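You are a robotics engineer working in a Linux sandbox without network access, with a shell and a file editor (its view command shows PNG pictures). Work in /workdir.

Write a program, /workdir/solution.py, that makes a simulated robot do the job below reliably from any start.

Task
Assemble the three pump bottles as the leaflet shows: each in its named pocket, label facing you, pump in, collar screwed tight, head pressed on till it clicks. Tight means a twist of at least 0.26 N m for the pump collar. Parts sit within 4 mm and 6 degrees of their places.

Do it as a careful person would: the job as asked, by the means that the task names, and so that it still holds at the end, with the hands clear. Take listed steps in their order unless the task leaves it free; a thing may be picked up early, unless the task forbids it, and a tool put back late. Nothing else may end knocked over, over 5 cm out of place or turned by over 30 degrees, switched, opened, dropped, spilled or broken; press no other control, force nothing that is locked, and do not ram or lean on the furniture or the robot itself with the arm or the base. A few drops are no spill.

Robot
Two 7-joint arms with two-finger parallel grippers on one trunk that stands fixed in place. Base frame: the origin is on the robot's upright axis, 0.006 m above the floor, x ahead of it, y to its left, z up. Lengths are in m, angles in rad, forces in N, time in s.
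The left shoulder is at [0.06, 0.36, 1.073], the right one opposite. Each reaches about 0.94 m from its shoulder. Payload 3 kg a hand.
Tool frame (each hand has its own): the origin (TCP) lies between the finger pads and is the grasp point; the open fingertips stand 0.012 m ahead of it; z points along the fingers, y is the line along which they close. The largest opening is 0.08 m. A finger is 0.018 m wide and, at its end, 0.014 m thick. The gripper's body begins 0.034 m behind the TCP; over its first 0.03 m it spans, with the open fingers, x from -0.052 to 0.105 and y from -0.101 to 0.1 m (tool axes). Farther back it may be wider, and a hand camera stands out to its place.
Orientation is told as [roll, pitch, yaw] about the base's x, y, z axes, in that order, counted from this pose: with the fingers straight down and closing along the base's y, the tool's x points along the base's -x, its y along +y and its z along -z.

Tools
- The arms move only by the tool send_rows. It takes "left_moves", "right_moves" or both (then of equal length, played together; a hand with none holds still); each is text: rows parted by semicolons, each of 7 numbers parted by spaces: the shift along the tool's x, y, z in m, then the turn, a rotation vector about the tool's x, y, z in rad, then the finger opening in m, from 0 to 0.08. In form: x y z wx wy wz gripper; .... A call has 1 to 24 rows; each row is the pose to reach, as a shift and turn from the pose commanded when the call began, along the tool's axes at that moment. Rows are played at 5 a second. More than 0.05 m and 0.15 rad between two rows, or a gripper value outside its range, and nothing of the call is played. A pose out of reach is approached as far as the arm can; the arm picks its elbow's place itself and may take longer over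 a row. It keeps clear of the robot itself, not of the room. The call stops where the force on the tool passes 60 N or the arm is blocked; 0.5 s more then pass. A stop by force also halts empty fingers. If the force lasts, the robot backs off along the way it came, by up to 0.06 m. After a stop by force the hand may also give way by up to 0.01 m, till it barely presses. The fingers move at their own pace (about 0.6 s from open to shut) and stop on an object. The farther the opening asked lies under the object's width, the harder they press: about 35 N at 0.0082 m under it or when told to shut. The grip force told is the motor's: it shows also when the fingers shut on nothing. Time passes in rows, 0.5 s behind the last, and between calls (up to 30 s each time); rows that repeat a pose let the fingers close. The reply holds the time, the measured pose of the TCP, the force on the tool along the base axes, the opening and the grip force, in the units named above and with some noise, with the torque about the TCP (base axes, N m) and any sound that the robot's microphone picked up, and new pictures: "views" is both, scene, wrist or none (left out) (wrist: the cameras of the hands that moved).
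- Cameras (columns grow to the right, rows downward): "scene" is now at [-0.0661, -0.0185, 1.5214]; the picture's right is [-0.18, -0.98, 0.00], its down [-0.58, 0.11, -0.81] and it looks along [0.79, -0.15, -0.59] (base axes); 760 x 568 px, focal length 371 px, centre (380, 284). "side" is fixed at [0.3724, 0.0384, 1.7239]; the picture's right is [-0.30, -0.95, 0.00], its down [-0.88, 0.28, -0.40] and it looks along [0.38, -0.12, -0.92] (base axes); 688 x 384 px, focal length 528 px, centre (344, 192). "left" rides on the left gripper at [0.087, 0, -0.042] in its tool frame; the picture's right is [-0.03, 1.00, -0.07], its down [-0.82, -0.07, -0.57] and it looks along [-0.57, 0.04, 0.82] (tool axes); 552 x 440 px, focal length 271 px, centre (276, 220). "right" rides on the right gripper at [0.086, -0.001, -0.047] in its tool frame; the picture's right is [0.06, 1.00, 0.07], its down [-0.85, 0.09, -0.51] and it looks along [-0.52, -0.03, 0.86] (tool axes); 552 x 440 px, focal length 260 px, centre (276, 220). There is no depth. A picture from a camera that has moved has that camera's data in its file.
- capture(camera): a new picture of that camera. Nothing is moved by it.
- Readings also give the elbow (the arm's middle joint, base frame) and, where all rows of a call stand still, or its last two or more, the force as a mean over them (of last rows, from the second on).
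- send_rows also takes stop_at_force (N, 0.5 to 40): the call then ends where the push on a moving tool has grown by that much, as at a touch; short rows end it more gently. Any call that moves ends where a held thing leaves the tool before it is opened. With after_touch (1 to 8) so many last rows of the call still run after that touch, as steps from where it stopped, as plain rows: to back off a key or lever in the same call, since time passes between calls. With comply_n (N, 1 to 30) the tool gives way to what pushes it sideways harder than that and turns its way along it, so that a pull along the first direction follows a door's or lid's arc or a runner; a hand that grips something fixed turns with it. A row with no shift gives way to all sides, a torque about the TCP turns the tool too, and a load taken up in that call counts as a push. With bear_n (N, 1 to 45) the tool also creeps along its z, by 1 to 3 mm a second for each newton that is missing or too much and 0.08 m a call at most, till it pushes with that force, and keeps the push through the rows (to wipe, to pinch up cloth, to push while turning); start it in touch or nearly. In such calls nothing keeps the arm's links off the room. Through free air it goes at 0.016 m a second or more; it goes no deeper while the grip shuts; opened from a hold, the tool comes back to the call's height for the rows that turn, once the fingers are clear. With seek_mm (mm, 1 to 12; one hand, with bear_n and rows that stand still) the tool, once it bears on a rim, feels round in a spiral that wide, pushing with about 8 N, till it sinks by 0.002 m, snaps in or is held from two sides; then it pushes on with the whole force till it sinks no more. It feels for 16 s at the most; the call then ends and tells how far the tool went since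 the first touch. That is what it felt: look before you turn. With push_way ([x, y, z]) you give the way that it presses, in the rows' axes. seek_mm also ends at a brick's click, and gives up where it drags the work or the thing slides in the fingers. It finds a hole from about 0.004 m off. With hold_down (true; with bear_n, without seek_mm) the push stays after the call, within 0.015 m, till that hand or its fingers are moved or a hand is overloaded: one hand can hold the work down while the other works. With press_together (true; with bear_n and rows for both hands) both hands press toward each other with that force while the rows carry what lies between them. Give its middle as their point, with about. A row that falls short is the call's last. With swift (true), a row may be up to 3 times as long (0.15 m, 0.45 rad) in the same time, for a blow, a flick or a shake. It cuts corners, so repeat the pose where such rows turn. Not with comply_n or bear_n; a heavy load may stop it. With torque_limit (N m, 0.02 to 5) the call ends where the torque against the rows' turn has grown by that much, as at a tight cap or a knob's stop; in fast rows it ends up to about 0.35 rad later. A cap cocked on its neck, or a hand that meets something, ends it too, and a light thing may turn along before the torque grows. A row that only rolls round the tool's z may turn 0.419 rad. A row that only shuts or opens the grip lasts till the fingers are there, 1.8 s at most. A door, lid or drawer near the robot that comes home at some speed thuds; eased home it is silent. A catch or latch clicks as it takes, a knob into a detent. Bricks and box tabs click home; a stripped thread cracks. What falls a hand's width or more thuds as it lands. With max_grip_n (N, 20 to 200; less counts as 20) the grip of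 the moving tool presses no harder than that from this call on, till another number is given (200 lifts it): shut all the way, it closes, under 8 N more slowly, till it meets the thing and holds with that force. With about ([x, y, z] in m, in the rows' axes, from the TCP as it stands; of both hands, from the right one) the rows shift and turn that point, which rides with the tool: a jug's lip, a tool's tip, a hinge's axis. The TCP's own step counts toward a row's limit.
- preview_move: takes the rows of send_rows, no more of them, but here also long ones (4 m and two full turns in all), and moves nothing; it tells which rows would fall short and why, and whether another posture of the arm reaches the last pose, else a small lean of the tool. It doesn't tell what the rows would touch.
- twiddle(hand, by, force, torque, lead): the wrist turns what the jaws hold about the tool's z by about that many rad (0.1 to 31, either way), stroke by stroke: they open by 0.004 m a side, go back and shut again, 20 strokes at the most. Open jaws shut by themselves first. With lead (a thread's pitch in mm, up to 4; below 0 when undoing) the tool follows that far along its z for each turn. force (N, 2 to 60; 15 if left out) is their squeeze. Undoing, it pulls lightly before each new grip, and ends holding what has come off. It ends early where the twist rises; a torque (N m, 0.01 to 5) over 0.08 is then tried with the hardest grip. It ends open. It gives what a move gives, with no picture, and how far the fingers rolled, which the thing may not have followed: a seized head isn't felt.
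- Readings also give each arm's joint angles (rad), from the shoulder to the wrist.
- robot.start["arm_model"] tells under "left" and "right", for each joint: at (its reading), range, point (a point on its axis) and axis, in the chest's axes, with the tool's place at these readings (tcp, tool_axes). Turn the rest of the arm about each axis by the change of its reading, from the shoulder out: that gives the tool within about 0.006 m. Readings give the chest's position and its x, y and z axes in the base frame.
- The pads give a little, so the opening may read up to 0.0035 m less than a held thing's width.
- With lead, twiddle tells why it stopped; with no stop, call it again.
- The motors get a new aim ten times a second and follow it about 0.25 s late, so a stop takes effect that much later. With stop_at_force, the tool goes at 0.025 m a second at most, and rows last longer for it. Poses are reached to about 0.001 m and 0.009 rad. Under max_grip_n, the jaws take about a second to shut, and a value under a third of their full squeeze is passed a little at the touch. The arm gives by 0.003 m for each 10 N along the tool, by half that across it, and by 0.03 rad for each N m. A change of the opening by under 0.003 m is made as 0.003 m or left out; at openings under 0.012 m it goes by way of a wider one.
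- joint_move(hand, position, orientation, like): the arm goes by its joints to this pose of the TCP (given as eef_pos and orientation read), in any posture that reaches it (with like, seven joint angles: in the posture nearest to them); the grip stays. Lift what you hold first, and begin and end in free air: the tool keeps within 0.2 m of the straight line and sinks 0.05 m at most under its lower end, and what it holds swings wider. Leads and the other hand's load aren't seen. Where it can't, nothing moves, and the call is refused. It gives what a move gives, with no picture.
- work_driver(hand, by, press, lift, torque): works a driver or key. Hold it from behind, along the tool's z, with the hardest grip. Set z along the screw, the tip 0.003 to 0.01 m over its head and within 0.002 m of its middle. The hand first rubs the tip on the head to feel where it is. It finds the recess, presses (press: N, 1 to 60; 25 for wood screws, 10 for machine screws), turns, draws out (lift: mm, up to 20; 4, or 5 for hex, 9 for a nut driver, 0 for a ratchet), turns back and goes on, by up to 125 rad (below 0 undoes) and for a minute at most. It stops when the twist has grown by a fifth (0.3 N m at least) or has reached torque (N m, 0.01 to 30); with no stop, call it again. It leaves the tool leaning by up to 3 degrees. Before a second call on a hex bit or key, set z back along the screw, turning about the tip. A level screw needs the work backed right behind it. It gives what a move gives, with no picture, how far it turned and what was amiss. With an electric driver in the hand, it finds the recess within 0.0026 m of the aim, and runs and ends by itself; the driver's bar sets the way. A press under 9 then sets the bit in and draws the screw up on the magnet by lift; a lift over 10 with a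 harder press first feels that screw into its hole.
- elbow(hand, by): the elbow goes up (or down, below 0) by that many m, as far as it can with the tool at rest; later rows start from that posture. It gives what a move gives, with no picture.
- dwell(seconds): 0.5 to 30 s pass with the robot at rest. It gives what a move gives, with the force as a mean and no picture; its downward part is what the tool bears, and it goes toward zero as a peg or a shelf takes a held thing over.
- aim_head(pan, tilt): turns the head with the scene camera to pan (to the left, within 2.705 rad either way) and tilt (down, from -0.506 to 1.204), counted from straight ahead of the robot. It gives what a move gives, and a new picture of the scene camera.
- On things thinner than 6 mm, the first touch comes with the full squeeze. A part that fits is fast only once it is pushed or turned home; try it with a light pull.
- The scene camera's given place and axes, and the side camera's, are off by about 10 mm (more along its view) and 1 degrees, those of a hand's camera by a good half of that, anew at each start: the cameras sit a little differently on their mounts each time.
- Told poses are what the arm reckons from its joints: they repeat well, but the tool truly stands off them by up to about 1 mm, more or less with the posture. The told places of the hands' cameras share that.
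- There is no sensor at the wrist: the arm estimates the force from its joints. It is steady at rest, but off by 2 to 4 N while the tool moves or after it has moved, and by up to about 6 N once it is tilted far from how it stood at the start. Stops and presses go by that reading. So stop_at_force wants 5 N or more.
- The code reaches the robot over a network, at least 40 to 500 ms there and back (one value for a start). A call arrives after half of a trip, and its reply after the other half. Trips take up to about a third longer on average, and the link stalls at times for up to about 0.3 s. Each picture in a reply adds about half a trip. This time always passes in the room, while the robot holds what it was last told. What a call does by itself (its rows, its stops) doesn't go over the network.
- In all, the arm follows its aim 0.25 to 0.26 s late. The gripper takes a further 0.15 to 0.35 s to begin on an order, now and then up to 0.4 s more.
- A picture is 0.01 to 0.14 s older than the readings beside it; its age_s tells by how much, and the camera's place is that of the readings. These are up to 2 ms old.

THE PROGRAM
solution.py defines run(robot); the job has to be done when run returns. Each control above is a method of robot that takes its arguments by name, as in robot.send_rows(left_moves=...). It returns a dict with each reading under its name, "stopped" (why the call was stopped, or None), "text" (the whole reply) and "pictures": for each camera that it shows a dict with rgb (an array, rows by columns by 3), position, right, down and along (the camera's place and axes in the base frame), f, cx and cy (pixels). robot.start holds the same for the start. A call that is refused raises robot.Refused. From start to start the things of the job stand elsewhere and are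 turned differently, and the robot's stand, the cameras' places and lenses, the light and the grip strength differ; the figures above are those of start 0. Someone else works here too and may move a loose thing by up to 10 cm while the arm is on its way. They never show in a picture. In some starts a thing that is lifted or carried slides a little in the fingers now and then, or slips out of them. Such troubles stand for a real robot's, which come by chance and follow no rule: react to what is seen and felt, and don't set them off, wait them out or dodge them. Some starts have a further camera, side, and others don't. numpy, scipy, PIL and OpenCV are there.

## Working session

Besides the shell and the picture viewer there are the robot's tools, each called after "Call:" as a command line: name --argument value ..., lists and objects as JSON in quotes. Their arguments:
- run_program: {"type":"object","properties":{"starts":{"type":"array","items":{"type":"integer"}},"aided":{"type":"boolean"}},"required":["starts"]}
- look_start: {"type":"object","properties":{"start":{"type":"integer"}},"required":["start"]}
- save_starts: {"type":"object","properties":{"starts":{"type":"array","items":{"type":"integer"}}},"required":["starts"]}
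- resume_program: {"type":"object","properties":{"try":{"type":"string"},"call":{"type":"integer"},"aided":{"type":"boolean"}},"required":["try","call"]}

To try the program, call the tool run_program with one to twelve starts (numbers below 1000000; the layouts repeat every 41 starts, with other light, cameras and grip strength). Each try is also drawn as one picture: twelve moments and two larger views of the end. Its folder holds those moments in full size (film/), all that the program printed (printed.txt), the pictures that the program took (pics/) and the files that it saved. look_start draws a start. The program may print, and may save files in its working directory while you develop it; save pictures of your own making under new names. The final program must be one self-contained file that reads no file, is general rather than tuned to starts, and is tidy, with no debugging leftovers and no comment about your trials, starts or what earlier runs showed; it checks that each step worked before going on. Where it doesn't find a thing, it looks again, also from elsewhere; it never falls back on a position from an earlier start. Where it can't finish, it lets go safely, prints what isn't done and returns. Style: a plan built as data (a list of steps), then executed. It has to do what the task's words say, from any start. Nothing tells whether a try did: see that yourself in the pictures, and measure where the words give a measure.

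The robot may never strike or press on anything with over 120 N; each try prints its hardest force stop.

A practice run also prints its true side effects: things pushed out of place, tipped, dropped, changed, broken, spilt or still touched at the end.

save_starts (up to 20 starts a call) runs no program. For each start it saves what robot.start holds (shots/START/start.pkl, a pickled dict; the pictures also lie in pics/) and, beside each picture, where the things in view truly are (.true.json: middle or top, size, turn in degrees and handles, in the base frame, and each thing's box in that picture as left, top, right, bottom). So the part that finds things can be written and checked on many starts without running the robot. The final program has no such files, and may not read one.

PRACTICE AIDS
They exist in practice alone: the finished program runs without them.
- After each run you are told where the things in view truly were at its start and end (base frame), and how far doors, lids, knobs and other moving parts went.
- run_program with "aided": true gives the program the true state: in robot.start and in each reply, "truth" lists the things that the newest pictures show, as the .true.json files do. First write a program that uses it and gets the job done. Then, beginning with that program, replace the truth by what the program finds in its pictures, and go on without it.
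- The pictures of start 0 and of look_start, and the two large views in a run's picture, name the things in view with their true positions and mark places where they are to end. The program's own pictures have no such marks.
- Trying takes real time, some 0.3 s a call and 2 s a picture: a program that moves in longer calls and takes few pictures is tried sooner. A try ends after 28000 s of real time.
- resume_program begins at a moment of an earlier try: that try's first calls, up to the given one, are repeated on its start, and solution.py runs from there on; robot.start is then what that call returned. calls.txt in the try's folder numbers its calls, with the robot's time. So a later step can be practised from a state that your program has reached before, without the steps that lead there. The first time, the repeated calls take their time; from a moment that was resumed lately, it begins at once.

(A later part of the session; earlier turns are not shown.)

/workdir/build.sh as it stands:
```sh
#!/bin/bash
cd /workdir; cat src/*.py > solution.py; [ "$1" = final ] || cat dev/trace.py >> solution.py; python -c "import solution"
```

```bash
cd /workdir && cat src/70_job.py dev/trace.py; cat tr.sh t2.sh resume.sh
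```

```text
# ---------------------------------------------------------------- the steps of the job

STROKE, FREE_THREAD = 2.35, 10.0
TIGHT_ENOUGH, TIGHT = 0.38, 0.46
STIFFNESS = 3600
SEAT_HEIGHTS = {"pump": BOTTLE_TOP, "collar": BOTTLE_TOP - COLLAR_LOOSE, "head": BOTTLE_TOP + STEM_TOP - HEAD_DEPTH}


class Job(Hands):
    def __init__(self, robot):
        super().__init__(robot)
        self.viewpoints = itertools.cycle([(0, 0, 0), (0.04, 0.05, -0.04), (-0.03, -0.05, 0.03), (0.06, -0.03, 0.02)])
        self.chosen, self.turned = {}, dict.fromkeys(ROW, 0.0)

    def survey(self):
        bench = self.bench = Bench()
        offset, views = next(self.viewpoints), []
        for arm, sides in ((self.right, (-0.05, -0.3)), (self.left, (0.18, 0.45))):
            arm.balance, arm.mount_error, arm.opening = None, np.zeros(6), WIDE_OPEN
            for side in sides:
                self.travel(arm, tool_pose(np.add((0.62, side, 1.1), offset), lean=-0.15))
                views.append(arm.picture())
        views.sort(key=lambda view: view.eye[1])
        bench.find_holder(views)
        bench.find_parts(views[2:], views[:2])
        bench.map_table(views)
        bottles = [thing for thing in bench.things if thing.kind == "bottle"]
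        among_bottles = np.mean([bottle.at for bottle in bottles], axis=0) + 0.06 * Z
        views += self.look(among_bottles, (-1.1, 0, 1.1), arms=[self.left])
        views += self.look(bench.holder.at, (0.5,), arms=[self.right])
        views += self.look(bench.tray.at + 0.06 * Z, yaw_of(bench.tray.pose) + np.array([2.4, 1.5]), 0.25,
                           arms=[self.right])
        bench.calibrate(views, 0.03)
        bench.map_table(views)
        bench.set_height(self.touch_table(), views)
        for thing in (bench.holder, *bottles):
            self.find_front(thing, views)

    def touch_table(self):
        """The table's height, from a light touch of the shut fingers on a bare spot."""
        bench, arm = self.bench, self.right
        spots = GROUND[bench.room > 0.03][::5] + bench.table * Z
        for spot in spots[np.argsort(norm(spots - bench.holder.at + 0.15 * X + 0.1 * Y))]:
            tool = tool_pose(spot + FINGERTIP * Z)
            if path_cost(bench, arm, rising(shifted(tool, 0.012 * Z), 0.05), 0, ()) < 0.15:
                arm.opening = 0.0
                self.travel(arm, shifted(tool, 0.02 * Z))
                if arm.feel(shifted(tool, -0.012 * Z), force=6, step=0.002) and arm.is_at(tool, 0.008):
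                    arm.send([STILL] * 6, bear_n=7)
                    height = arm.pose[2, 3] - FINGERTIP
                    arm.move(shifted(tool, HOVER * Z))
                    return height
                break
        raise Trouble("the table was not felt where it is seen")

    def face_holder(self):
        bench = self.bench
        if bench.holder.lost:
            self.find(bench.holder)
        place = next((place for place in holder_places(bench, self.left, self.right)[:40]
                      if plan_transfer(bench, self.arms, bench.holder, Seat(None, place))), None)
        if place is None:
            raise Trouble("there is no room to turn the holder")
        if place is not bench.holder.pose:
            self.bring(bench.holder, Seat(None, place))
        views = self.look_from_front(bench.holder.at)
        bench.holder.lost = not bench.spot(bench.holder, views)
        evidence, bench.order = bench.read_plates(views)
        if bench.holder.lost or evidence[0] <= 0:
            self.find(bench.holder)
            raise Trouble("the name plates are not to be seen in front")

    def look_from_front(self, target, azimuths=(0,)):
        return self.look(target, np.add(azimuths, wrap(yaw_of(self.bench.holder.pose) - FACING_ROBOT)), pitch=0.75)

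    def bring(self, part, seat):
        """Get a part onto its seat, if need be by way of another place."""
        if seat.support and part.lost and apart(part.pose, seat.pose) < 0.02:
            part.rests_on = seat.support
            if not self.sits(part, seat, self.look_from_front(seat.pose[:3, 3], (0.5, -0.5))):
                part.rests_on = None
        if seat.support and part.rests_on is seat.support:
            return
        try:
            self.take(part, seat)
        except OutOfReach:
            stop = part.kind in ("bottle", "head") and plan_stopover(self.bench, self.arms, part, seat)
            if not stop:
                raise
            self.take(part, stop)
            self.deliver()
            self.take(part, seat)
        self.deliver()

    def bottle_at(self, place):
        return self.bench.named(f"{self.bench.order[ROW.index(place)]} bottle")

    def seat_bottle(self, place):
        bench, bottle = self.bench, self.bottle_at(place)
        self.bring(bottle, Seat(bench.holder, bench.pocket(place)))
        views = self.look_from_front(bottle.at + 0.05 * Z)
        bench.spot(bench.holder, views)
        self.find_front(bottle, views)
        if abs(yaw_of(inverse(bench.holder.pose) @ bottle.pose)) > 0.1:
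            bottle.rests_on = None
            raise Trouble("the label does not face the front")

    def seat_for(self, kind, place):
        return Seat(self.bottle_at(place), pose(self.bench.scale * SEAT_HEIGHTS[kind] * Z))

    def mount(self, kind, place):
        """Put the handiest loose part of a kind on a bottle."""
        bench, seat = self.bench, self.seat_for(kind, place)
        part = self.chosen.get((kind, place))
        if part is None or not (part.lost or part.rests_on is seat.support):
            self.chosen[kind, place] = None
            costs = {part: getattr(plan_transfer(bench, self.arms, part, seat), "cost", np.inf)
                     for part in bench.things if part.kind == kind and part not in self.chosen.values()}
            part = self.chosen[kind, place] = min(costs, key=costs.get)
            if kind == "collar" and costs[part] > AWKWARD:
                with contextlib.suppress(OutOfReach):
                    self.rake(part, place)
                self.deliver()
        self.bring(part, seat)

    def rake(self, collar, place):
        """Draw a collar away from the rack with the tube of a pump."""
        bench, pump = self.bench, self.chosen["pump", place]
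        goal = rake_goal(bench, self.arms, collar, self.seat_for("collar", place))
        plan_rake(bench, self.right, inverse(tool_pose(PUMP_GRIP * Z)), collar, goal)
        arm = self.take(pump, self.seat_for("pump", place), [self.right])
        outside, over, *stroke = plan_rake(bench, arm, arm.held_pose, collar, goal)
        self.travel(arm, outside)
        arm.move(over, step=0.015)
        view, planned = arm.picture(), collar.at - pump.to_base(-TUBE_LENGTH * Z)
        bench.spot_in_hand(arm, view)
        if bench.spot(collar, [view]):
            change = collar.at - pump.to_base(-TUBE_LENGTH * Z) - planned
            arm.settle(shifted(over, change))
            arm.move(*(shifted(corner, change) for corner in stroke), step=0.006)
        arm.move(outside, step=0.015)
        collar.pose, collar.failed_grips = pose(goal), ()
        collar.lost = not bench.spot(collar, [arm.picture()])

    def screw_collar(self, place):
        bench, bottle, collar = self.bench, self.bottle_at(place), self.chosen["collar", place]
        height = (BOTTLE_TOP + STEM_TOP) * bench.scale - 0.029
        sunk = min(COLLAR_LOOSE + THREAD_PITCH * self.turned[place] / (2 * np.pi), COLLAR_TIGHT)
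        collar.pose = bottle.pose @ pose(bench.scale * (BOTTLE_TOP - sunk) * Z)
        sweep = np.linspace(STROKE / 2, -STROKE / 2, 5)
        arm, yaw = min(itertools.product(self.arms, yaw_of(bench.holder.pose) + np.array([0, np.pi])),
                       key=lambda way: 0.3 * way[0].is_at(way[0].home) + way[0].strain(
                           np.array([tool_pose(bottle.at + height * Z, way[1] + turn) for turn in sweep])).max())
        arm.opening = COLLAR_WIDTH * bench.scale + 0.01
        self.travel(arm, tool_pose(bottle.at + (height + 0.055) * Z, yaw + STROKE / 2))
        view = arm.picture()
        if not (bench.spot(bench.holder, [view]) and bench.spot(bottle, [view])):
            self.find(bench.holder)
            raise Trouble("the holder is not where it was")
        start = tool_pose(bottle.at + height * Z, yaw + STROKE / 2)
        arm.settle(shifted(start, 0.05 * Z))
        arm.reach(start, collar.name)
        idle = []
        for _ in range(12):
            arm.grip(COLLAR_WIDTH * bench.scale, collar.name)
            idle.append(arm.twist)
            self.turned[place] += STROKE
            if self.turned[place] < FREE_THREAD:
                tight = self.run_down(arm, idle)
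            else:
                tight = self.tighten(arm, np.median(idle))
            if tight:
                self.let_go(arm, collar, Seat(bottle, pose(bench.scale * (BOTTLE_TOP - COLLAR_TIGHT) * Z)))
                return
            arm.release()
            arm.roll_to(start)
        raise Trouble("the collar does not get tight")

    @staticmethod
    def run_down(arm, idle):
        """One brisk stroke along the free part of the thread."""
        rows = [((0.002 + THREAD_PITCH * turn / (2 * np.pi)) * Z, turn * Z) for turn in np.linspace(0, STROKE, 9)]
        arm.send([*rows, (rows[-1][0] - rows[0][0], rows[-1][1])], torque_limit=0.6)
        idle.append(arm.twist)

    @staticmethod
    def tighten(arm, idle):
        """Bear down, so that the holder stays, and turn in small steps; tells whether the twist reached its measure."""
        press, turned, twists, stops = min(40.0, float(arm.reading("finger_force"))), 0, [0] * 6, 0
        bearing_down = [(share * press / STIFFNESS * Z, 0 * Z) for share in (0.4, 0.7, 1)]
        arm.send(bearing_down)
        while turned < STROKE:
            step = 0.1 if np.mean(twists[-2:]) < 0.15 else 0.035
            feed = (press - arm.reading("ft_force")[2]) / STIFFNESS
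            if arm.send([(np.clip(feed, -0.003, 0.003) * Z, step * Z)]):
                stops += 1
                if stops > 2 or arm.send(bearing_down):
                    raise Trouble("the hand was stopped on the collar")
            turned += step
            twists.append(arm.twist - idle)
            if np.mean(twists[-3:]) > TIGHT or np.mean(twists[-6:]) > TIGHT_ENOUGH:
                break
        arm.send([(0 * Z, -0.015 * Z)] * 5, bear_n=1)
        return turned < STROKE

    def press_head(self, place):
        """Press a head home and level with the shut fingertips, and feel its height."""
        bench, head, seat = self.bench, self.chosen["head", place], self.seat_for("head", place)
        top = seat.pose[:3, 3] + (HEAD_TOP * bench.scale + FINGERTIP) * Z
        ways = [(arm, tool_pose(top, yaw_of(seat.pose) - FACING_ROBOT, lean)) for arm in self.arms for lean in LEANS]
        arm, tool = min(ways, key=lambda way: strain_cost(way[0].strain(shifted(way[1], 0.03 * Z)))
                        + way[0].is_at(way[0].home) + 30 * tilt_of(way[1] @ FINGERS_DOWN))
        arm.opening = 0.0
        self.travel(arm, shifted(tool, 0.03 * Z))
        arm.move(shifted(tool, 0.012 * Z), step=0.01)
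        for step in (0.002, 0.003):
            arm.feel(shifted(tool, -0.004 * Z))
            arm.shove(step)
            proud = arm.pose[2, 3] - top[2]
            if proud < 0.003:
                break
        arm.move(shifted(tool, 0.03 * Z), step=0.01)
        if abs(proud) > 0.003 or not self.sits(head, seat, [arm.picture()]):
            raise Trouble("the head does not go home")

    def aim_spout(self, place):
        """Turn a head on its stem, if its spout does not point to the front."""
        head, seat, size = self.chosen["head", place], self.seat_for("head", place), self.bench.scale
        tool = tool_pose(HEAD_GRIP * size * Z, -FACING_ROBOT)
        for _ in range(3):
            if abs(yaw_of(inverse(seat.pose) @ head.pose)) < 0.05:
                return
            arm = min(self.arms, key=lambda arm: arm.strain(seat.pose @ tool) + 0.3 * arm.is_at(arm.home))
            arm.opening = HEAD_WIDTH * size + 0.012
            self.travel(arm, shifted(head.pose @ tool, 0.04 * Z))
            arm.reach(head.pose @ tool, head.name)
            arm.grip(HEAD_WIDTH * size, head.name)
            arm.move(seat.pose @ tool)
            self.let_go(arm, head, seat)
        raise Trouble("the spout does not turn to the front")

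    def inspect(self):
        """See the whole set from two sides: every part at its height, the labels and the spouts in front."""
        bench = self.bench
        views = self.look_from_front(bench.holder.at + 0.09 * Z, (0.5, -0.5))
        if not bench.spot(bench.holder, views):
            self.find(bench.holder)
            raise Trouble("the holder is not where it was")
        for part in bench.load(bench.holder):
            seen = fitted(part, part.pose, views, bench.things, FLOATING)
            askew = part.shape.period and abs(yaw_of(inverse(bench.holder.pose) @ seen.pose))
            if part.shape is not PUMP and (seen.agreement < SEEN or norm(seen.at - part.at) > 0.004 or askew > 0.1):
                raise Trouble(f"the {part.name} does not sit as it should")


@dataclass(frozen=True)
class Step:
    what: str
    action: object
    arguments: tuple = ()


POCKETS = dict(zip(ROW, ("left", "middle", "right")))
PLAN = [Step("look over the table", Job.survey),
        Step("set the holder with its name plates to the front", Job.face_holder),
        *(Step(f"stand the {POCKETS[place]} bottle in its pocket", Job.seat_bottle, (place,)) for place in ROW[::-1]),
        *(Step(f"put the {POCKETS[place]} pump in", Job.mount, ("pump", place)) for place in ROW),
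        *(step for place in ROW for step in (
            Step(f"lay the {POCKETS[place]} collar on", Job.mount, ("collar", place)),
            Step(f"screw the {POCKETS[place]} collar tight", Job.screw_collar, (place,)))),
        *(step for place in ROW for step in (
            Step(f"put the {POCKETS[place]} head on", Job.mount, ("head", place)),
            Step(f"press the {POCKETS[place]} head home", Job.press_head, (place,)),
            Step(f"point the {POCKETS[place]} spout to the front", Job.aim_spout, (place,)))),
        Step("check the finished set", Job.inspect)]
ATTEMPTS = 5


def carry_out(job, step):
    """Try a step, and again after a trouble; tells whether it was done."""
    for _ in range(ATTEMPTS):
        try:
            job.deliver()
            step.action(job, *step.arguments)
            return True
        except Trouble as trouble:
            print(f"Trying to {step.what}: {trouble}.")
            job.back_off()
    return False


def run(robot):
    job = Job(robot)
    undone = list(itertools.dropwhile(lambda step: carry_out(job, step), PLAN))
    job.withdraw()
    print("Not done: " + "; ".join(step.what for step in undone) + "." if undone else "The three bottles are assembled.")

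# ======== dev only
import pickle as _pk, time as _tm, traceback as _tb, sys as _sys
np.set_printoptions(precision=4,suppress=True,linewidth=200)
class _T:
    n=0; clock=0; truth=[]; f=None; log=[]; job=None
def _say(*a):
    if _T.f: print(*a,file=_T.f,flush=True)
def _where():
    f=_sys._getframe(2); o=[]
    while f:
        n=f.f_code.co_name
        if n in('carry_out','run'): break
        if n not in('send','play','w') and n[0] not in '<_': o.append(n)
        f=f.f_back
    return '.'.join(o[:3][::-1])
class _Proxy:
    def __init__(s,r): s.r=r; s.start=r.start; s.Refused=r.Refused
    def __getattr__(s,name):
        def call(**k):
            try: r=getattr(s.r,name)(**k)
            except s.Refused as e: _T.log.append((name,str(e))); _say('REFUSED',e); raise
            _T.n+=1
            _T.log.append((name,{**r,'pictures':{c:{a:b for a,b in p.items() if a!='rgb'} for c,p in r.get('pictures',{}).items()}}))
            if name=='capture': _T.truth=r.get('truth') or []; _say(_T.n,'PIC',k['camera'],_where()); return r
            h=k.get('hand') or('left' if 'left_moves' in k else 'right'); _T.clock=r['clock']
            ex=[l[:110] for l in r['text'].split('\n') if not l.startswith(('clock','left_','right_','chest','stops so far','head pan','left joints','right joints'))]
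            ex=['TOUCH' if 'the push' in e or 'by as much' in e else e for e in ex]
            _say(_T.n,r['clock'],h[0],_where(),r[h+'_eef_pos'],r[h+'_orientation'],'F',r[h+'_ft_force'],'M',r[h+'_moment'][2],'w',r[h+'_width'],round(r[h+'_finger_force']),*ex)
            return r
        return call
_KEY={'holder':'holder','bottle':'bottle','pump':'dip','collar':'collar','head':'head','tray':'pump tray'}
_MID={'holder':(0,0,.018),'bottle':(0,0,.058),'pump':(0,0,-.036),'collar':(0,0,.0085),'head':(0,-.01275,.011),'tray':(0,0,.06)}
def _err(t):
    c=t.to_base(_MID[t.kind]); C=[x for x in _T.truth if (t.name.split()[0] if t.kind=='bottle' else _KEY[t.kind]) in x['name']]
    if not C: return 'no truth'
    x=min(C,key=lambda x:norm(c-x['centre']))
    return 'err %s yaw %.0f tilt %.0f/%s'%(((c-x['centre'])*1e3).round(1),np.degrees(wrap(yaw_of(t.pose)-np.radians(x['yaw']))) if t.shape.period else 0,np.degrees(tilt_of(t.pose)),x['tilt'])
def _wrap(o,name,after=None,before=None):
    f=o[name] if isinstance(o,dict) else getattr(o,name)
    def w(*a,**k):
        b=before(*a) if before else None; t=_tm.process_time(); r=f(*a,**k)
        if after: after(r,b,_tm.process_time()-t,*a)
        return r
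    o.__setitem__(name,w) if isinstance(o,dict) else setattr(o,name,w)
_wrap(Bench,'spot',lambda r,b,dt,s,t,*a:_say('   spot',t.name,r,'%.2f'%t.agreement,'moved',((t.at-b[:3,3])*1e3).round(1),'%.1f'%np.degrees(wrap(yaw_of(t.pose)-yaw_of(b))),_err(t),'%.1fs'%dt),lambda s,t,*a:t.pose)
def _ih(r,b,dt,s,arm,v):
    d=arm.held_pose@inverse(b); _say('   inhand',arm.held.name,'%.2f'%arm.held.agreement,(d[:3,3]*1e3).round(1),np.degrees(turn_of(d)).round(1),_err(arm.held),'%.1fs'%dt)
_wrap(Bench,'spot_in_hand',_ih,lambda s,arm,v:arm.held_pose)
_wrap(Bench,'set_height',lambda r,b,dt,s,h,v:_say('   table %.4f seen %.4f scale %.3f'%(h,b,s.scale),[round(x['size'][0]/(.26 if 'holder' in x['name'] else .27),3) for x in _T.truth if 'holder' in x['name'] or x['name']=='pump tray'],*[a.mount_error*1e3 for a in _T.job.arms]),lambda s,h,v:s.table)
_wrap(Bench,'read_label',lambda r,b,dt,s,t,v:_say('   label',t.name,r.round(1)))
_wrap(Bench,'read_plates',lambda r,b,dt,s,v:_say('   plates',r[0].round(1),r[1]))
_wrap(globals(),'plan_transfer',lambda r,b,dt,B,A,p,*a:_say('   plan',p.name,r and '%s cost %.1f lean %.1f at %s way %s'%(r.arm.side,r.cost,tilt_of(r.tool@FINGERS_DOWN),r.tool[:3,3],r.way.round(1)),'%.1fs'%dt))
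_wrap(Bench,'spot_on_axis',lambda r,b,dt,s,t,f,v:_say('   axis',t.name,'%.2f'%r.agreement,((r.at-f[:3,3])*1e3).round(1),'%.1f'%np.degrees(yaw_of(inverse(f)@r.pose)),_err(r)))
def _fi(r,b,dt,t,*a):
    if _sys._getframe(2).f_code.co_name=='inspect': _say('   final',t.name,'%.2f'%r.agreement,((r.at-t.at)*1e3).round(1),'%.1f'%np.degrees(yaw_of(inverse(_T.job.bench.holder.pose)@r.pose)),_err(r))
_wrap(globals(),'fitted',_fi)
def _step(job,step):
    _T.job=job; _say('== STEP',PLAN.index(step),step.what,'after call',_T.n)
    if not globals().get('_REPLAY'): _save(job,'state_%02d.pkl'%PLAN.index(step))
def _shapes(): return {'h':HOLDER,'p':PUMP,'c':COLLAR,'d':HEAD,'t':PUMP_TRAY,**BOTTLES,**{k:v for k,v in globals().items() if isinstance(v,type) and v.__module__==Job.__module__}}
def _save(job,fn):
    K={id(v):k for k,v in _shapes().items()}
    class P(_pk.Pickler):
        def persistent_id(s,o): return 'robot' if isinstance(o,_Proxy) else 'reply' if isinstance(o,dict) and 'pictures' in o else K.get(id(o))
    try: P(open(fn,'wb')).dump(job.__dict__)
    except Exception as e: _say('no state',e)
def _load(fn,robot):
    class U(_pk.Unpickler):
        def persistent_load(s,k): return robot if k=='robot' else robot.start if k=='reply' else _shapes()[k]
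    job=Job.__new__(Job); job.__dict__.update(U(fn).load()); return job
_wrap(globals(),'carry_out',None,_step)
_print=print
def print(*a,**k):
    _print(*a,**k)
    if 'file' not in k: _say('!!',*a)
_run=run
def run(robot):
    _T.f=_T.f or open('trace.txt','w')
    try:
        if globals().get('_STATE'):
            import io,base64,zlib
            job=_load(io.BytesIO(zlib.decompress(base64.b64decode(_STATE))),_Proxy(robot))
            job.glances=itertools.cycle((0,.4,-.4))
            for a in job.arms: a.gate=tool_pose((.56,.42*a.sign,1.1)); a.aim=a.pose; a.opening=0. if a.held else min(a.width,.08)
            if globals().get('_EXTRA'): _T.job=job; _EXTRA(job)
            for step in PLAN[_FROM:_TO]:
                if not carry_out(job,step): break
        else: _run(_Proxy(robot))
    except Exception:
        if globals().get('_REPLAY'): raise
        print(_tb.format_exc()[-700:])
    finally:
        if not globals().get('_REPLAY'): _pk.dump((dict(robot.start),_T.log),open('log.pkl','wb'))
    print('clock',_T.clock,'calls',_T.n,'cpu %.0f'%_tm.process_time())
#!/bin/bash
# tr.sh start step [nsteps] [all]
d=$(ls -d /workdir/runs/*_start$1 2>/dev/null| tail -1); [ -d /workdir/runs/$1 ] && d=/workdir/runs/$1
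F="travel\|park\|PIC\|\.move\|release\|plan \|\.roll"; [ -n "$4" ] && F="zzz"
sed -n "/== STEP $2 /,/== STEP $(($2+${3:-1})) /p" $d/trace.txt | sed 's/the [a-z]* tool went since the first touch//; s/stopped in row [0-9]* ([a-z]* hand)//; s/; the commanded pose.*//; s/, / /g; s/  */ /g; s/ [0-9.]*s$//' | awk '/PIC/{p=$1} /^ (spot|inhand)/{$0=p $0} {print}' | grep -v "$F" | cut -c1-210
#!/bin/bash
# t2.sh start pattern before after [nth]
d=$(ls -d /workdir/runs/*_start$1 2>/dev/null| tail -1); [ -d /workdir/runs/$1 ] && d=/workdir/runs/$1
n=$(grep -n -E "$2" $d/trace.txt | sed -n "${5:-1}p" | cut -d: -f1)
sed -n "$((n-$3)),$((n+$4))p" $d/trace.txt | sed -E 's/the [a-z]* tool went since the first touch//; s/stopped in row ([0-9]*) \([a-z]* hand\)/row \1/; s/; the commanded pose.*//; s/,//g; s/  +/ /g; s/ [0-9.]*s$//; s/^([0-9]+) [0-9.]+ ([lr]) [a-z_]*\./\1 \2 /; s/(\[| |-)0\./\1./g' | cut -c1-190
#!/bin/bash
# resume.sh rundir from to
cd /workdir; ./build.sh; python - "$@" >> solution.py <<'PY'
import sys,zlib,base64
d,a,b=sys.argv[1:4]
print('_STATE=%r\n_FROM=%s;_TO=%s'%(base64.b64encode(zlib.compress(open(f'runs/{d}/state_{int(a):02d}.pkl','rb').read(),9)),a,b))
PY
grep "== STEP $2 " runs/$1/trace.txt; wc -c solution.py
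```

```bash
cd /workdir && for s in 211 220 216 221 222 223 224 225; do echo "--- $s"; grep -n "label \|does not face" runs/030_start$s/trace.txt | head -20 | cut -c1-100; done; cat dev/st.py dev/pic.py dev/ed.py; ls dev
```

```text
--- 211
39:   label brown bottle [ 0.7  0.  -0.3 -1.7]
42:   label brown bottle [ 0.7  0.  -0.3 -1.7]
45:   label brown bottle [ 1.6  0.  -0.3 -2.1]
46:   label green bottle [-1.9  0.  -0.2 -0.1]
49:   label green bottle [-1.9  0.  -0.2 -0.8]
52:   label green bottle [-1.9  0.  -0.8 -0.8]
53:   label blue bottle [-1.4  0.   0.   0.1]
56:   label blue bottle [-1.4  0.   0.  -0.7]
57:   label blue bottle [-1.4  0.   0.  -0.7]
60:   label blue bottle [-1.9  0.   0.  -0.7]
107:   label blue bottle [-0.6  0.   0.   0. ]
112:   label blue bottle [-0.6  1.3  0.   0. ]
113:!! Trying to stand the right bottle in its pocket: the label does not face the front.
140:   label blue bottle [1.3 0.  0.  0. ]
166:   label green bottle [1.3 0.  0.  0. ]
191:   label brown bottle [1.3 0.  0.  0. ]
--- 220
34:   label brown bottle [-1.4  0.  -1.1 -1.6]
35:   label green bottle [ 0.   0.  -0.6 -2.2]
40:   label green bottle [ 0.  -0.5 -0.6 -2.2]
44:   label green bottle [ 0.  -0.5 -0.6 -2.4]
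45:   label blue bottle [ 0.   0.  -0.4 -1.2]
48:   label blue bottle [ 0.   0.  -1.  -1.2]
49:   label blue bottle [ 0.   0.  -1.  -1.2]
52:   label blue bottle [ 0.   0.  -1.  -1.2]
102:   label blue bottle [-0.6  0.   0.   0. ]
107:   label blue bottle [-0.6  1.3  0.   0. ]
108:!! Trying to stand the right bottle in its pocket: the label does not face the front.
133:   label blue bottle [1.3 0.  0.  0. ]
161:   label green bottle [1.3 0.  0.  0. ]
186:   label brown bottle [1.3 0.  0.  0. ]
--- 216
34:   label brown bottle [ 0.   0.  -0.1 -1.4]
39:   label brown bottle [ 0.   0.  -0.8 -1.4]
40:   label brown bottle [ 0.   0.  -0.8 -1.4]
43:   label brown bottle [ 0.   0.  -0.8 -1.8]
44:   label green bottle [ 0.  -0.6  2.8 -2. ]
45:   label blue bottle [ 0.   0.  -1.6  0. ]
48:   label blue bottle [ 0.   0.  -1.6  0. ]
51:   label blue bottle [ 0.  -0.3 -2.2  0. ]
54:   label blue bottle [ 0.  -0.3 -2.2 -0.4]
103:   label blue bottle [1.3 0.  0.  0. ]
127:   label green bottle [1.3 0.  0.  0. ]
153:   label brown bottle [1.3 0.  0.  0. ]
--- 221
34:   label brown bottle [-0.6  0.   1.5 -1.6]
35:   label green bottle [ 0.   0.5 -0.5 -1.1]
40:   label green bottle [ 0.   0.5 -1.2 -1.1]
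43:   label green bottle [ 0.   0.5 -1.5 -1.1]
44:   label green bottle [ 0.   0.5 -1.5 -1.1]
45:   label blue bottle [ 0.6 -0.1 -1.5 -2.4]
48:   label blue bottle [ 0.6 -0.1 -1.5 -2.8]
52:   label blue bottle [ 0.6 -0.7 -1.8 -2.8]
98:   label blue bottle [1.3 0.  0.  0. ]
129:   label green bottle [1.3 0.  0.  0. ]
154:   label brown bottle [1.3 0.  0.  0. ]
--- 222
34:   label brown bottle [-0.7  0.  -0.4 -1.1]
39:   label brown bottle [-0.7  0.  -0.1 -1.4]
44:   label brown bottle [-1.5  0.5 -0.1 -1.4]
45:   label green bottle [-0.4  0.   0.  -1.3]
50:   label green bottle [-0.4  0.  -0.4 -1.3]
53:   label green bottle [-0.9  0.  -0.4 -1.8]
57:   label green bottle [-0.9  0.8 -0.4 -1.8]
58:   label blue bottle [-0.7  0.   1.9 -2.2]
105:   label blue bottle [1.3 0.  0.  0. ]
132:   label green bottle [1.3 0.  0.  0. ]
157:   label brown bottle [1.3 0.  0.  0. ]
--- 223
34:   label brown bottle [ 2.1  0.   0.  -0.7]
35:   label green bottle [ 3.5  0.   0.3 -0.2]
36:   label blue bottle [-1.1  0.  -1.3  2.7]
107:   label blue bottle [1.3 0.  0.  0. ]
133:   label green bottle [1.3 0.  0.  0. ]
159:   label brown bottle [1.3 0.  0.  0. ]
--- 224
34:   label brown bottle [2. 0. 0. 0.]
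35:   label green bottle [ 0.6  0.  -0.3 -1.1]
40:   label green bottle [ 0.6  0.  -0.3 -1.1]
43:   label green bottle [ 0.6  0.  -0.8 -1.1]
46:   label green bottle [ 0.6  0.1 -0.9 -1.1]
47:   label blue bottle [-0.4  0.  -1.2 -1.5]
50:   label blue bottle [-0.4  0.  -1.5 -1.5]
54:   label blue bottle [-0.7  0.  -1.5 -1.8]
100:   label blue bottle [1.3 0.  0.  0. ]
126:   label green bottle [1.3 0.  0.  0. ]
152:   label brown bottle [1.3 0.  0.  0. ]
--- 225
34:   label brown bottle [ 0.  -0.4 -1.8 -0.3]
39:   label brown bottle [ 0.  -0.6 -1.8 -0.3]
42:   label brown bottle [ 0.  -0.6 -1.8 -0.8]
43:   label green bottle [ 0.  -0.1  3.3 -1.5]
44:   label blue bottle [ 0.   0.   0.  -1.7]
47:   label blue bottle [ 0.   0.   1.2 -1.7]
93:   label blue bottle [1.3 0.  0.  0. ]
118:   label green bottle [1.3 0.  0.  0. ]
144:   label brown bottle [1.3 0.  0.  0. ]
"""load a saved state with the current solution.py"""
import sys,pickle,glob,io,types,numpy as np
sys.path.insert(0,'/workdir')
import solution as S
class R:
    class Refused(Exception): pass
def state(run,step):
    d=glob.glob(f'/workdir/runs/{run}')[0] if 'start' in run else sorted(glob.glob(f'/workdir/runs/*_start{run}'))[-1]
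    r=R(); r.start,log=pickle.load(open(d+'/log.pkl','rb'))
    job=S._load(open(f'{d}/state_{step:02d}.pkl','rb'),r); S._T.job=job; S._T.f=None
    return job
"""pic.py [crop x0,y0,x1,y1,zoom] start:call,call ... -> view/a.png (rotated 180)"""
import sys,glob,os,pickle,cv2,numpy as np
from lib import grid
args=sys.argv[1:]; crop=None
if ':' not in args[0]: crop=[float(x) for x in args.pop(0).split(',')]
ims=[]
for a in args:
    name,ns=a.split(':'); d=glob.glob(f'/workdir/runs/{name}')[0] if 'start' in name else sorted(glob.glob(f'/workdir/runs/*_start{name}'))[-1]
    calls=[int(l.split()[0]) for l in open(d+'/trace.txt') if ' PIC ' in l]
    files=sorted((f for f in glob.glob(d+'/pics/*.png') if '/000_' not in f),key=lambda f:int(os.path.basename(f).split('_')[0]))
    for n in map(int,ns.split(',')):
        i=next(i for i,c in enumerate(calls) if c>=n); im=cv2.imread(files[i])[::-1,::-1]
        if crop: x0,y0,x1,y1=map(int,crop[:4]); im=cv2.resize(im[y0:y1,x0:x1],None,fx=crop[4],fy=crop[4],interpolation=cv2.INTER_CUBIC)
        im=np.uint8(255*(im/255)**.65); cv2.putText(im,f'{name}:{calls[i]}',(4,14),0,.5,(0,255,255),1); ims.append(im)
grid(ims,min(len(ims),int(1400/ims[0].shape[1])))
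import glob
def path(n): return glob.glob(f'/workdir/src/*{n}*.py')[0]
def sub(n,a,b):
    p=path(n); s=open(p).read(); assert s.count(a)==1,(p,a,s.count(a)); open(p,'w').write(s.replace(a,b))
def between(n,a,b,new):
    p=path(n); s=open(p).read(); i=s.index(a); j=s.index(b,i+1) if b else len(s); open(p,'w').write(s[:i]+new+s[j:])
a1.py
b1.py
b2.py
b3.py
base.py
c1.py
c2.py
c3.py
c4.py
c5.py
c6.py
c7.py
collect.py
e22.py
e23.py
e24.py
e25.py
e26.py
e27.py
e28.py
e29.py
ed.py
el.py
el2.py
gap.py
h1.py
h2.py
h3.py
hh.py
hy.py
ih.py
lib.py
maps.py
mont.py
mover.py
mv.py
p1.py
p2.py
p3.py
pic.py
pk.py
rp.py
sc.py
st.py
stats.py
stats2.py
sv.py
t1.py
t2.py
t3.py
t4.py
t5.py
t6.py
te.py
trace.py
ts.py
v1.py
v2.py
v3.py
v4.py
v5.py
v6.py
v7.py
v8.py
v9.py
wall.py
x1.py
```

```bash
cd /workdir && ./build.sh
```

```text
(no output)
```

Call:
run_program --starts '[211,226,227,228,229,230]'

```text
start 211: the program ran to its end; ended at 958 s after 623 calls; force stops 1, the hardest at 71 N; side effects: none; picture: runs/031_start211/film.png
truly, at the start (base frame, m): stone bottle holder middle [0.763, 0.184, 0.765], turned 27.0 degrees; brown shampoo bottle middle [0.757, 0.542, 0.809], turned 29.0 degrees; pump with dip tube middle [0.742, 0.015, 0.829], turned -65.0 degrees; green conditioner bottle middle [0.665, 0.524, 0.809], turned 78.0 degrees; pump with dip tube middle [0.769, -0.053, 0.829], turned 30.0 degrees; blue body wash bottle middle [0.704, 0.615, 0.809], turned 154.0 degrees; pump with dip tube middle [0.796, -0.121, 0.829], turned 133.0 degrees; pump collar middle [0.677, 0.008, 0.761], turned -83.0 degrees; pump head middle [0.636, -0.009, 0.763], turned 65.0 degrees; pump collar middle [0.72, -0.083, 0.761], turned -78.0 degrees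; pump head middle [0.628, -0.104, 0.763], turned 159.0 degrees; pump collar middle [0.748, -0.131, 0.761], turned 106.0 degrees; pump head middle [0.69, -0.175, 0.763], turned -19.0 degrees; pump tray middle [0.71, -0.077, 0.806], turned -68.0 degrees
truly, at the end (base frame, m): stone bottle holder middle [0.593, 0.186, 0.765], turned -87.0 degrees; brown shampoo bottle middle [0.588, 0.267, 0.814], turned -87.0 degrees; pump with dip tube middle [0.588, 0.267, 0.835], turned -51.0 degrees; green conditioner bottle middle [0.593, 0.186, 0.814], turned -87.0 degrees; pump with dip tube middle [0.593, 0.187, 0.835], turned 55.0 degrees; blue body wash bottle middle [0.597, 0.104, 0.814], turned -88.0 degrees; pump with dip tube middle [0.597, 0.103, 0.835], turned 158.0 degrees; pump collar middle [0.588, 0.267, 0.867], turned 148.0 degrees; pump head middle [0.581, 0.186, 0.908], turned -87.0 degrees; pump collar middle [0.593, 0.186, 0.867], turned -158.0 degrees; pump head middle [0.584, 0.103, 0.907], turned -87.0 degrees; pump collar middle [0.597, 0.104, 0.867], turned 3.0 degrees; pump head middle [0.576, 0.266, 0.908], turned -88.0 degrees
Trying to stand the right bottle in its pocket: the label does not face the front.
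The three bottles are assembled.
clock 957.7 calls 623 cpu 76

start 226: the program ran to its end; ended at 753 s after 455 calls; force stops 5, the hardest at 60 N; side effects: none; picture: runs/031_start226/film.png
truly, at the start (base frame, m): stone bottle holder middle [0.802, 0.031, 0.758], turned 172.0 degrees; brown shampoo bottle middle [0.712, 0.442, 0.801], turned 97.0 degrees; pump with dip tube middle [0.829, -0.237, 0.822], turned -117.0 degrees; green conditioner bottle middle [0.793, 0.344, 0.801], turned -12.0 degrees; pump with dip tube middle [0.81, -0.308, 0.822], turned -173.0 degrees; blue body wash bottle middle [0.746, 0.248, 0.801], turned 106.0 degrees; pump with dip tube middle [0.791, -0.378, 0.822], turned -169.0 degrees; pump collar middle [0.784, -0.206, 0.753], turned -11.0 degrees; pump head middle [0.689, -0.182, 0.756], turned -24.0 degrees; pump collar middle [0.751, -0.272, 0.753], turned 119.0 degrees; pump head middle [0.697, -0.289, 0.756], turned -154.0 degrees; pump collar middle [0.74, -0.358, 0.753], turned 113.0 degrees; pump head middle [0.647, -0.341, 0.756], turned -49.0 degrees; pump tray middle [0.749, -0.291, 0.799], turned -105.0 degrees; bottle tray middle [0.764, 0.345, 0.748], turned -82.0 degrees
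truly, at the end (base frame, m): stone bottle holder middle [0.664, 0.026, 0.758], turned -90.0 degrees; brown shampoo bottle middle [0.665, 0.108, 0.806], turned -90.0 degrees; pump with dip tube middle [0.664, -0.056, 0.828], turned -95.0 degrees; green conditioner bottle middle [0.665, 0.026, 0.806], turned -90.0 degrees; pump with dip tube middle [0.664, 0.107, 0.828], turned -126.0 degrees; blue body wash bottle middle [0.664, -0.055, 0.806], turned -90.0 degrees; pump with dip tube middle [0.665, 0.026, 0.828], turned -134.0 degrees; pump collar middle [0.664, -0.055, 0.859], turned 30.0 degrees; pump head middle [0.691, -0.182, 0.756], turned -24.0 degrees; pump collar middle [0.665, 0.108, 0.859], turned 168.0 degrees; pump head middle [0.747, -0.246, 0.756], turned -177.0 degrees; pump collar middle [0.665, 0.026, 0.859], turned 176.0 degrees; pump head middle [0.649, -0.34, 0.756], turned -49.0 degrees
Trying to screw the right collar tight: the hand was stopped on the collar.
Trying to put the left head on: there is no clear way for the right hand.
Trying to put the left head on: there is no clear way for the right hand.
Trying to put the left head on: there is no clear way for the right hand.
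Trying to put the left head on: there is no clear way for the right hand.
Trying to put the left head on: there is no clear way for the right hand.
Not done: put the left head on; press the left head home; point the left spout to the front; put the middle head on; press the middle head home; point the middle spout to the front; put the right head on; press the right head home; point the right spout to the front; check the finished set.
clock 752.7 calls 455 cpu 70

start 227: the program ran to its end; ended at 815 s after 506 calls; force stops 0; side effects: none; picture: runs/031_start227/film.png
truly, at the start (base frame, m): stone bottle holder middle [0.77, 0.094, 0.763], turned 156.0 degrees; brown shampoo bottle middle [0.672, 0.365, 0.806], turned 147.0 degrees; pump with dip tube middle [0.719, -0.161, 0.825], turned 152.0 degrees; green conditioner bottle middle [0.779, 0.393, 0.806], turned 129.0 degrees; pump with dip tube middle [0.734, -0.23, 0.825], turned 109.0 degrees; blue body wash bottle middle [0.729, 0.499, 0.806], turned -130.0 degrees; pump with dip tube middle [0.749, -0.298, 0.825], turned 133.0 degrees; pump collar middle [0.644, -0.162, 0.759], turned 18.0 degrees; pump head middle [0.582, -0.171, 0.761], turned 177.0 degrees; pump collar middle [0.682, -0.257, 0.759], turned -130.0 degrees; pump head middle [0.605, -0.27, 0.761], turned 108.0 degrees; pump collar middle [0.663, -0.321, 0.759], turned -16.0 degrees; pump head middle [0.626, -0.348, 0.761], turned 19.0 degrees; bottle tray middle [0.741, 0.397, 0.754], turned -110.0 degrees; pump tray middle [0.674, -0.243, 0.802], turned -78.0 degrees
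truly, at the end (base frame, m): stone bottle holder middle [0.636, 0.059, 0.763], turned -93.0 degrees; brown shampoo bottle middle [0.64, 0.137, 0.81], turned -93.0 degrees; pump with dip tube middle [0.632, -0.02, 0.831], turned 166.0 degrees; green conditioner bottle middle [0.636, 0.058, 0.81], turned -93.0 degrees; pump with dip tube middle [0.636, 0.059, 0.831], turned 112.0 degrees; blue body wash bottle middle [0.632, -0.02, 0.81], turned -93.0 degrees; pump with dip tube middle [0.639, 0.137, 0.831], turned 170.0 degrees; pump collar middle [0.632, -0.02, 0.861], turned -28.0 degrees; pump head middle [0.62, -0.02, 0.9], turned -93.0 degrees; pump collar middle [0.636, 0.058, 0.861], turned -132.0 degrees; pump head middle [0.627, 0.138, 0.9], turned -93.0 degrees; pump collar middle [0.64, 0.137, 0.861], turned -66.0 degrees; pump head middle [0.624, 0.06, 0.9], turned -94.0 degrees
The three bottles are assembled.
clock 814.8 calls 506 cpu 82

start 228: the program ran to its end; ended at 895 s after 552 calls; force stops 0; side effects: none; picture: runs/031_start228/film.png
truly, at the start (base frame, m): stone bottle holder middle [0.838, 0.099, 0.763], turned -149.0 degrees; brown shampoo bottle middle [0.793, 0.481, 0.808], turned -153.0 degrees; pump with dip tube middle [0.787, -0.152, 0.829], turned -71.0 degrees; green conditioner bottle middle [0.792, 0.322, 0.808], turned -55.0 degrees; pump with dip tube middle [0.779, -0.227, 0.829], turned 178.0 degrees; blue body wash bottle middle [0.846, 0.408, 0.808], turned -172.0 degrees; pump with dip tube middle [0.771, -0.302, 0.829], turned 108.0 degrees; pump collar middle [0.734, -0.137, 0.758], turned -21.0 degrees; pump head middle [0.672, -0.159, 0.761], turned 149.0 degrees; pump collar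 middle [0.714, -0.246, 0.758], turned 180.0 degrees; pump head middle [0.628, -0.224, 0.761], turned -105.0 degrees; pump collar middle [0.684, -0.29, 0.758], turned -148.0 degrees; pump head middle [0.622, -0.299, 0.761], turned -36.0 degrees; pump tray middle [0.714, -0.22, 0.805], turned -96.0 degrees
truly, at the end (base frame, m): stone bottle holder middle [0.651, 0.087, 0.763], turned -95.0 degrees; brown shampoo bottle middle [0.659, 0.17, 0.813], turned -95.0 degrees; pump with dip tube middle [0.643, 0.003, 0.835], turned -67.0 degrees; green conditioner bottle middle [0.651, 0.087, 0.813], turned -95.0 degrees; pump with dip tube middle [0.659, 0.171, 0.835], turned 63.0 degrees; blue body wash bottle middle [0.643, 0.003, 0.813], turned -95.0 degrees; pump with dip tube middle [0.65, 0.086, 0.835], turned 138.0 degrees; pump collar middle [0.643, 0.003, 0.868], turned -16.0 degrees; pump head middle [0.63, 0.004, 0.91], turned -95.0 degrees; pump collar middle [0.651, 0.087, 0.868], turned -169.0 degrees; pump head middle [0.646, 0.172, 0.91], turned -95.0 degrees; pump collar middle [0.659, 0.17, 0.868], turned -157.0 degrees; pump head middle [0.638, 0.088, 0.91], turned -95.0 degrees
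Trying to stand the right bottle in its pocket: the label does not face the front.
Trying to put the right head on: the fingers did not close on the third head.
Trying to put the right head on: the third head does not sit in its place.
The three bottles are assembled.
clock 895.0 calls 552 cpu 87

start 229: the program ran to its end; ended at 1020 s after 475 calls; force stops 0; side effects: none; picture: runs/031_start229/film.png
truly, at the start (base frame, m): stone bottle holder middle [0.759, 0.211, 0.761], turned -94.0 degrees; brown shampoo bottle middle [0.613, 0.458, 0.804], turned 134.0 degrees; pump with dip tube middle [0.771, 0.005, 0.823], turned -84.0 degrees; green conditioner bottle middle [0.642, 0.609, 0.804], turned -107.0 degrees; pump with dip tube middle [0.791, -0.063, 0.823], turned 33.0 degrees; blue body wash bottle middle [0.745, 0.52, 0.804], turned -164.0 degrees; pump with dip tube middle [0.812, -0.13, 0.823], turned -156.0 degrees; pump collar middle [0.723, -0.002, 0.757], turned 158.0 degrees; pump head middle [0.664, -0.046, 0.759], turned -18.0 degrees; pump collar middle [0.727, -0.058, 0.757], turned 50.0 degrees; pump head middle [0.679, -0.119, 0.759], turned 62.0 degrees; pump collar middle [0.754, -0.121, 0.757], turned -63.0 degrees; pump head middle [0.676, -0.169, 0.759], turned -62.0 degrees; pump tray middle [0.733, -0.08, 0.801], turned -73.0 degrees; bottle tray middle [0.678, 0.543, 0.752], turned -95.0 degrees
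truly, at the end (base frame, m): stone bottle holder middle [0.618, 0.169, 0.761], turned -88.0 degrees; brown shampoo bottle middle [0.615, 0.247, 0.808], turned -88.0 degrees; pump with dip tube middle [0.621, 0.091, 0.829], turned -75.0 degrees; green conditioner bottle middle [0.618, 0.169, 0.808], turned -89.0 degrees; pump with dip tube middle [0.615, 0.247, 0.829], turned 71.0 degrees; blue body wash bottle middle [0.621, 0.09, 0.808], turned -88.0 degrees; pump with dip tube middle [0.618, 0.169, 0.829], turned -145.0 degrees; pump collar middle [0.621, 0.09, 0.859], turned -122.0 degrees; pump head middle [0.603, 0.246, 0.898], turned -86.0 degrees; pump collar middle [0.615, 0.247, 0.859], turned 100.0 degrees; pump head middle [0.609, 0.09, 0.898], turned -87.0 degrees; pump collar middle [0.618, 0.169, 0.859], turned 12.0 degrees; pump head middle [0.606, 0.168, 0.898], turned -87.0 degrees
The three bottles are assembled.
clock 1019.5 calls 475 cpu 83

start 230: the program ran to its end; ended at 1001 s after 518 calls; force stops 1, the hardest at 60 N; side effects: none; picture: runs/031_start230/film.png
truly, at the start (base frame, m): stone bottle holder middle [0.826, 0.049, 0.758], turned 53.0 degrees; brown shampoo bottle middle [0.748, 0.279, 0.806], turned -147.0 degrees; pump with dip tube middle [0.744, -0.17, 0.828], turned 14.0 degrees; green conditioner bottle middle [0.841, 0.392, 0.806], turned 25.0 degrees; pump with dip tube middle [0.742, -0.249, 0.828], turned -58.0 degrees; blue body wash bottle middle [0.73, 0.408, 0.806], turned -165.0 degrees; pump with dip tube middle [0.741, -0.329, 0.828], turned 124.0 degrees; pump collar middle [0.661, -0.15, 0.753], turned -63.0 degrees; pump head middle [0.583, -0.153, 0.756], turned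 -154.0 degrees; pump collar middle [0.647, -0.236, 0.753], turned -53.0 degrees; pump head middle [0.609, -0.259, 0.756], turned 54.0 degrees; pump collar middle [0.676, -0.334, 0.753], turned 158.0 degrees; pump head middle [0.575, -0.314, 0.756], turned -111.0 degrees; pump tray middle [0.673, -0.248, 0.803], turned -91.0 degrees
truly, at the end (base frame, m): stone bottle holder middle [0.633, 0.074, 0.758], turned -90.0 degrees; brown shampoo bottle middle [0.633, 0.163, 0.811], turned -89.0 degrees; pump with dip tube middle [0.634, 0.074, 0.834], turned 39.0 degrees; green conditioner bottle middle [0.634, 0.074, 0.811], turned -91.0 degrees; pump with dip tube middle [0.633, 0.164, 0.834], turned -9.0 degrees; blue body wash bottle middle [0.633, -0.016, 0.811], turned -90.0 degrees; pump with dip tube middle [0.632, -0.016, 0.834], turned 148.0 degrees; pump collar middle [0.633, -0.016, 0.869], turned -42.0 degrees; pump head middle [0.619, -0.015, 0.913], turned -94.0 degrees; pump collar middle [0.633, 0.163, 0.869], turned -69.0 degrees; pump head middle [0.62, 0.074, 0.913], turned -91.0 degrees; pump collar middle [0.634, 0.074, 0.869], turned 120.0 degrees; pump head middle [0.62, 0.164, 0.913], turned -91.0 degrees
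Trying to check the finished set: the brown bottle does not sit as it should.
The three bottles are assembled.
clock 1000.7 calls 518 cpu 82
```

```bash
cd /workdir && ./tr.sh 226 14 1 all | head -60
```

```text
== STEP 14 put the left head on after call 432
 plan first head right cost 0.9 lean 0.0 at [0. 0. 0.0184] way [0. 0. 1.]
 plan second head right cost 4.6 lean 0.0 at [0. 0. 0.0242] way [0. 0. 1.]
 plan third head right cost 1.1 lean 0.0 at [0. 0. 0.0184] way [0. 0. 1.]
 plan first head right cost 0.9 lean 0.0 at [0. 0. 0.0184] way [0. 0. 1.]
433 687.2 r approach.travel.move [0.6979 -0.2696 0.865] [0.0 0.002 -0.445] F [-1.6 -1.2 1.8] M 0.12 w 0.0336 0
434 688.8 r approach.travel.move [0.7037 -0.2997 0.8351] [0.002 0.004 -0.85] F [0.6 -0.3 2.3] M 0.07 w 0.0336 0
435 PIC right take.approach.picture
435 spot first head False 0.04 moved [0. 0. 0.] 0.0 no truth
436 692.2 r look.travel.move [0.6404 -0.3434 1.0026] [0.0 0.209 0.606] F [0.9 -0.9 1.4] M -0.04 w 0.08 0
437 PIC right find.look.picture
438 694.8 r look.travel.move [0.64 -0.257 1.0021] [-0.003 0.215 -0.606] F [-0.3 0.0 2.1] M 0.03 w 0.08 0
439 PIC right find.look.picture
439 spot first head True 0.79 moved [81.8 44.9 -4.9] -24.1 no truth
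 plan first head None
 plan first head None
 plan first head None
 plan first head None
 plan first head right cost 8.5 lean 0.4 at [ 0. -0.0126 0.0184] way [-0.5 -0. 0.9]
 plan first head right cost 1.0 lean 0.0 at [0. 0. 0.0184] way [0. 0. 1.]
 plan first head right cost 8.5 lean 0.4 at [ 0. -0.0126 0.0184] way [-0.5 -0. 0.9]
440 710.1 r approach.travel.move [0.7492 -0.2445 0.8698] [-0.002 -0.402 0.057] F [0.1 0.8 1.4] M -0.11 w 0.058 0
441 PIC right take.approach.picture
441 spot first head True 0.73 moved [ 0. -0. 0.] -0.0 no truth
442 711.6 r bring.take.move [0.7513 -0.2458 0.8191] [0.0 -0.4 0.024] F [-0.3 -1.4 0.5] M 0.15 w 0.058 0
443 715.0 r take.reach.feel [0.7861 -0.2431 0.7603] [0.0 -0.4 0.024] F [1.0 -0.3 2.0] M -0.08 w 0.058 0
444 716.8 r bring.take.grip [0.786 -0.2433 0.7604] [0.001 -0.401 0.024] F [0.3 -1.0 3.2] M -0.12 w 0.049 51
445 718.6 r bring.take.move [0.7507 -0.2451 0.8191] [0.002 -0.402 0.026] F [-0.2 -0.6 -0.1] M -0.01 w 0.049 51
!! Trying to put the left head on: there is no clear way for the right hand.
446 722.3 r back_off.feel [0.7509 -0.2452 0.8882] [0.002 -0.4 0.024] F [-0.7 -1.1 -0.3] M -0.05 w 0.049 51
!! Trying to put the left head on: there is no clear way for the right hand.
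447 726.0 r back_off.feel [0.7508 -0.2451 0.9583] [0.002 -0.402 0.025] F [-0.1 -2.2 0.7] M 0.01 w 0.049 52
!! Trying to put the left head on: there is no clear way for the right hand.
448 729.7 r back_off.feel [0.7504 -0.244 1.0276] [0.002 -0.4 0.024] F [0.1 -0.8 -1.1] M -0.14 w 0.049 51
!! Trying to put the left head on: there is no clear way for the right hand.
!! Trying to put the left head on: there is no clear way for the right hand.
449 735.8 r withdraw.feel [0.7509 -0.2441 0.9093] [0.002 -0.401 0.024] F [-0.3 -0.1 1.6] M 0.16 w 0.049 51
450 741.2 r withdraw.feel [0.7505 -0.2442 0.7924] [0.002 -0.401 0.024] F [0.6 -0.8 0.7] M 0.17 w 0.049 51
451 743.6 r withdraw.feel [0.7512 -0.2444 0.7606] [0.002 -0.4 0.025] F [-0.7 -1.8 3.2] M 0.09 w 0.049 50 TOUCH
452 744.8 r withdraw.release [0.7512 -0.2444 0.7605] [0.002 -0.4 0.025] F [-0.6 -1.6 2.6] M 0.08 w 0.0752 0
453 748.4 r withdraw.back_off.feel [0.7502 -0.2447 0.8304] [0.002 -0.4 0.025] F [0.0 -1.9 0.4] M -0.08 w 0.0752 0
454 751.0 r withdraw.park.move [0.5589 -0.4184 1.0999] [-0.004 -0.002 -0.002] F [-0.2 0.3 0.1] M 0.08 w 0.0752 0
455 752.7 r withdraw.park.fold [0.4197 -0.4202 1.1] [0.001 -0.002 -0.004] F [0.0 -0.5 0.1] M 0.04 w 0.0752 0
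!! Not done: put the left head on; press the left head home; point the left spout to the front; put the middle head on; press the middle head home; point the middle spout to the front; put the right head on; pr
!! clock 752.7 calls 455 cpu 70
```

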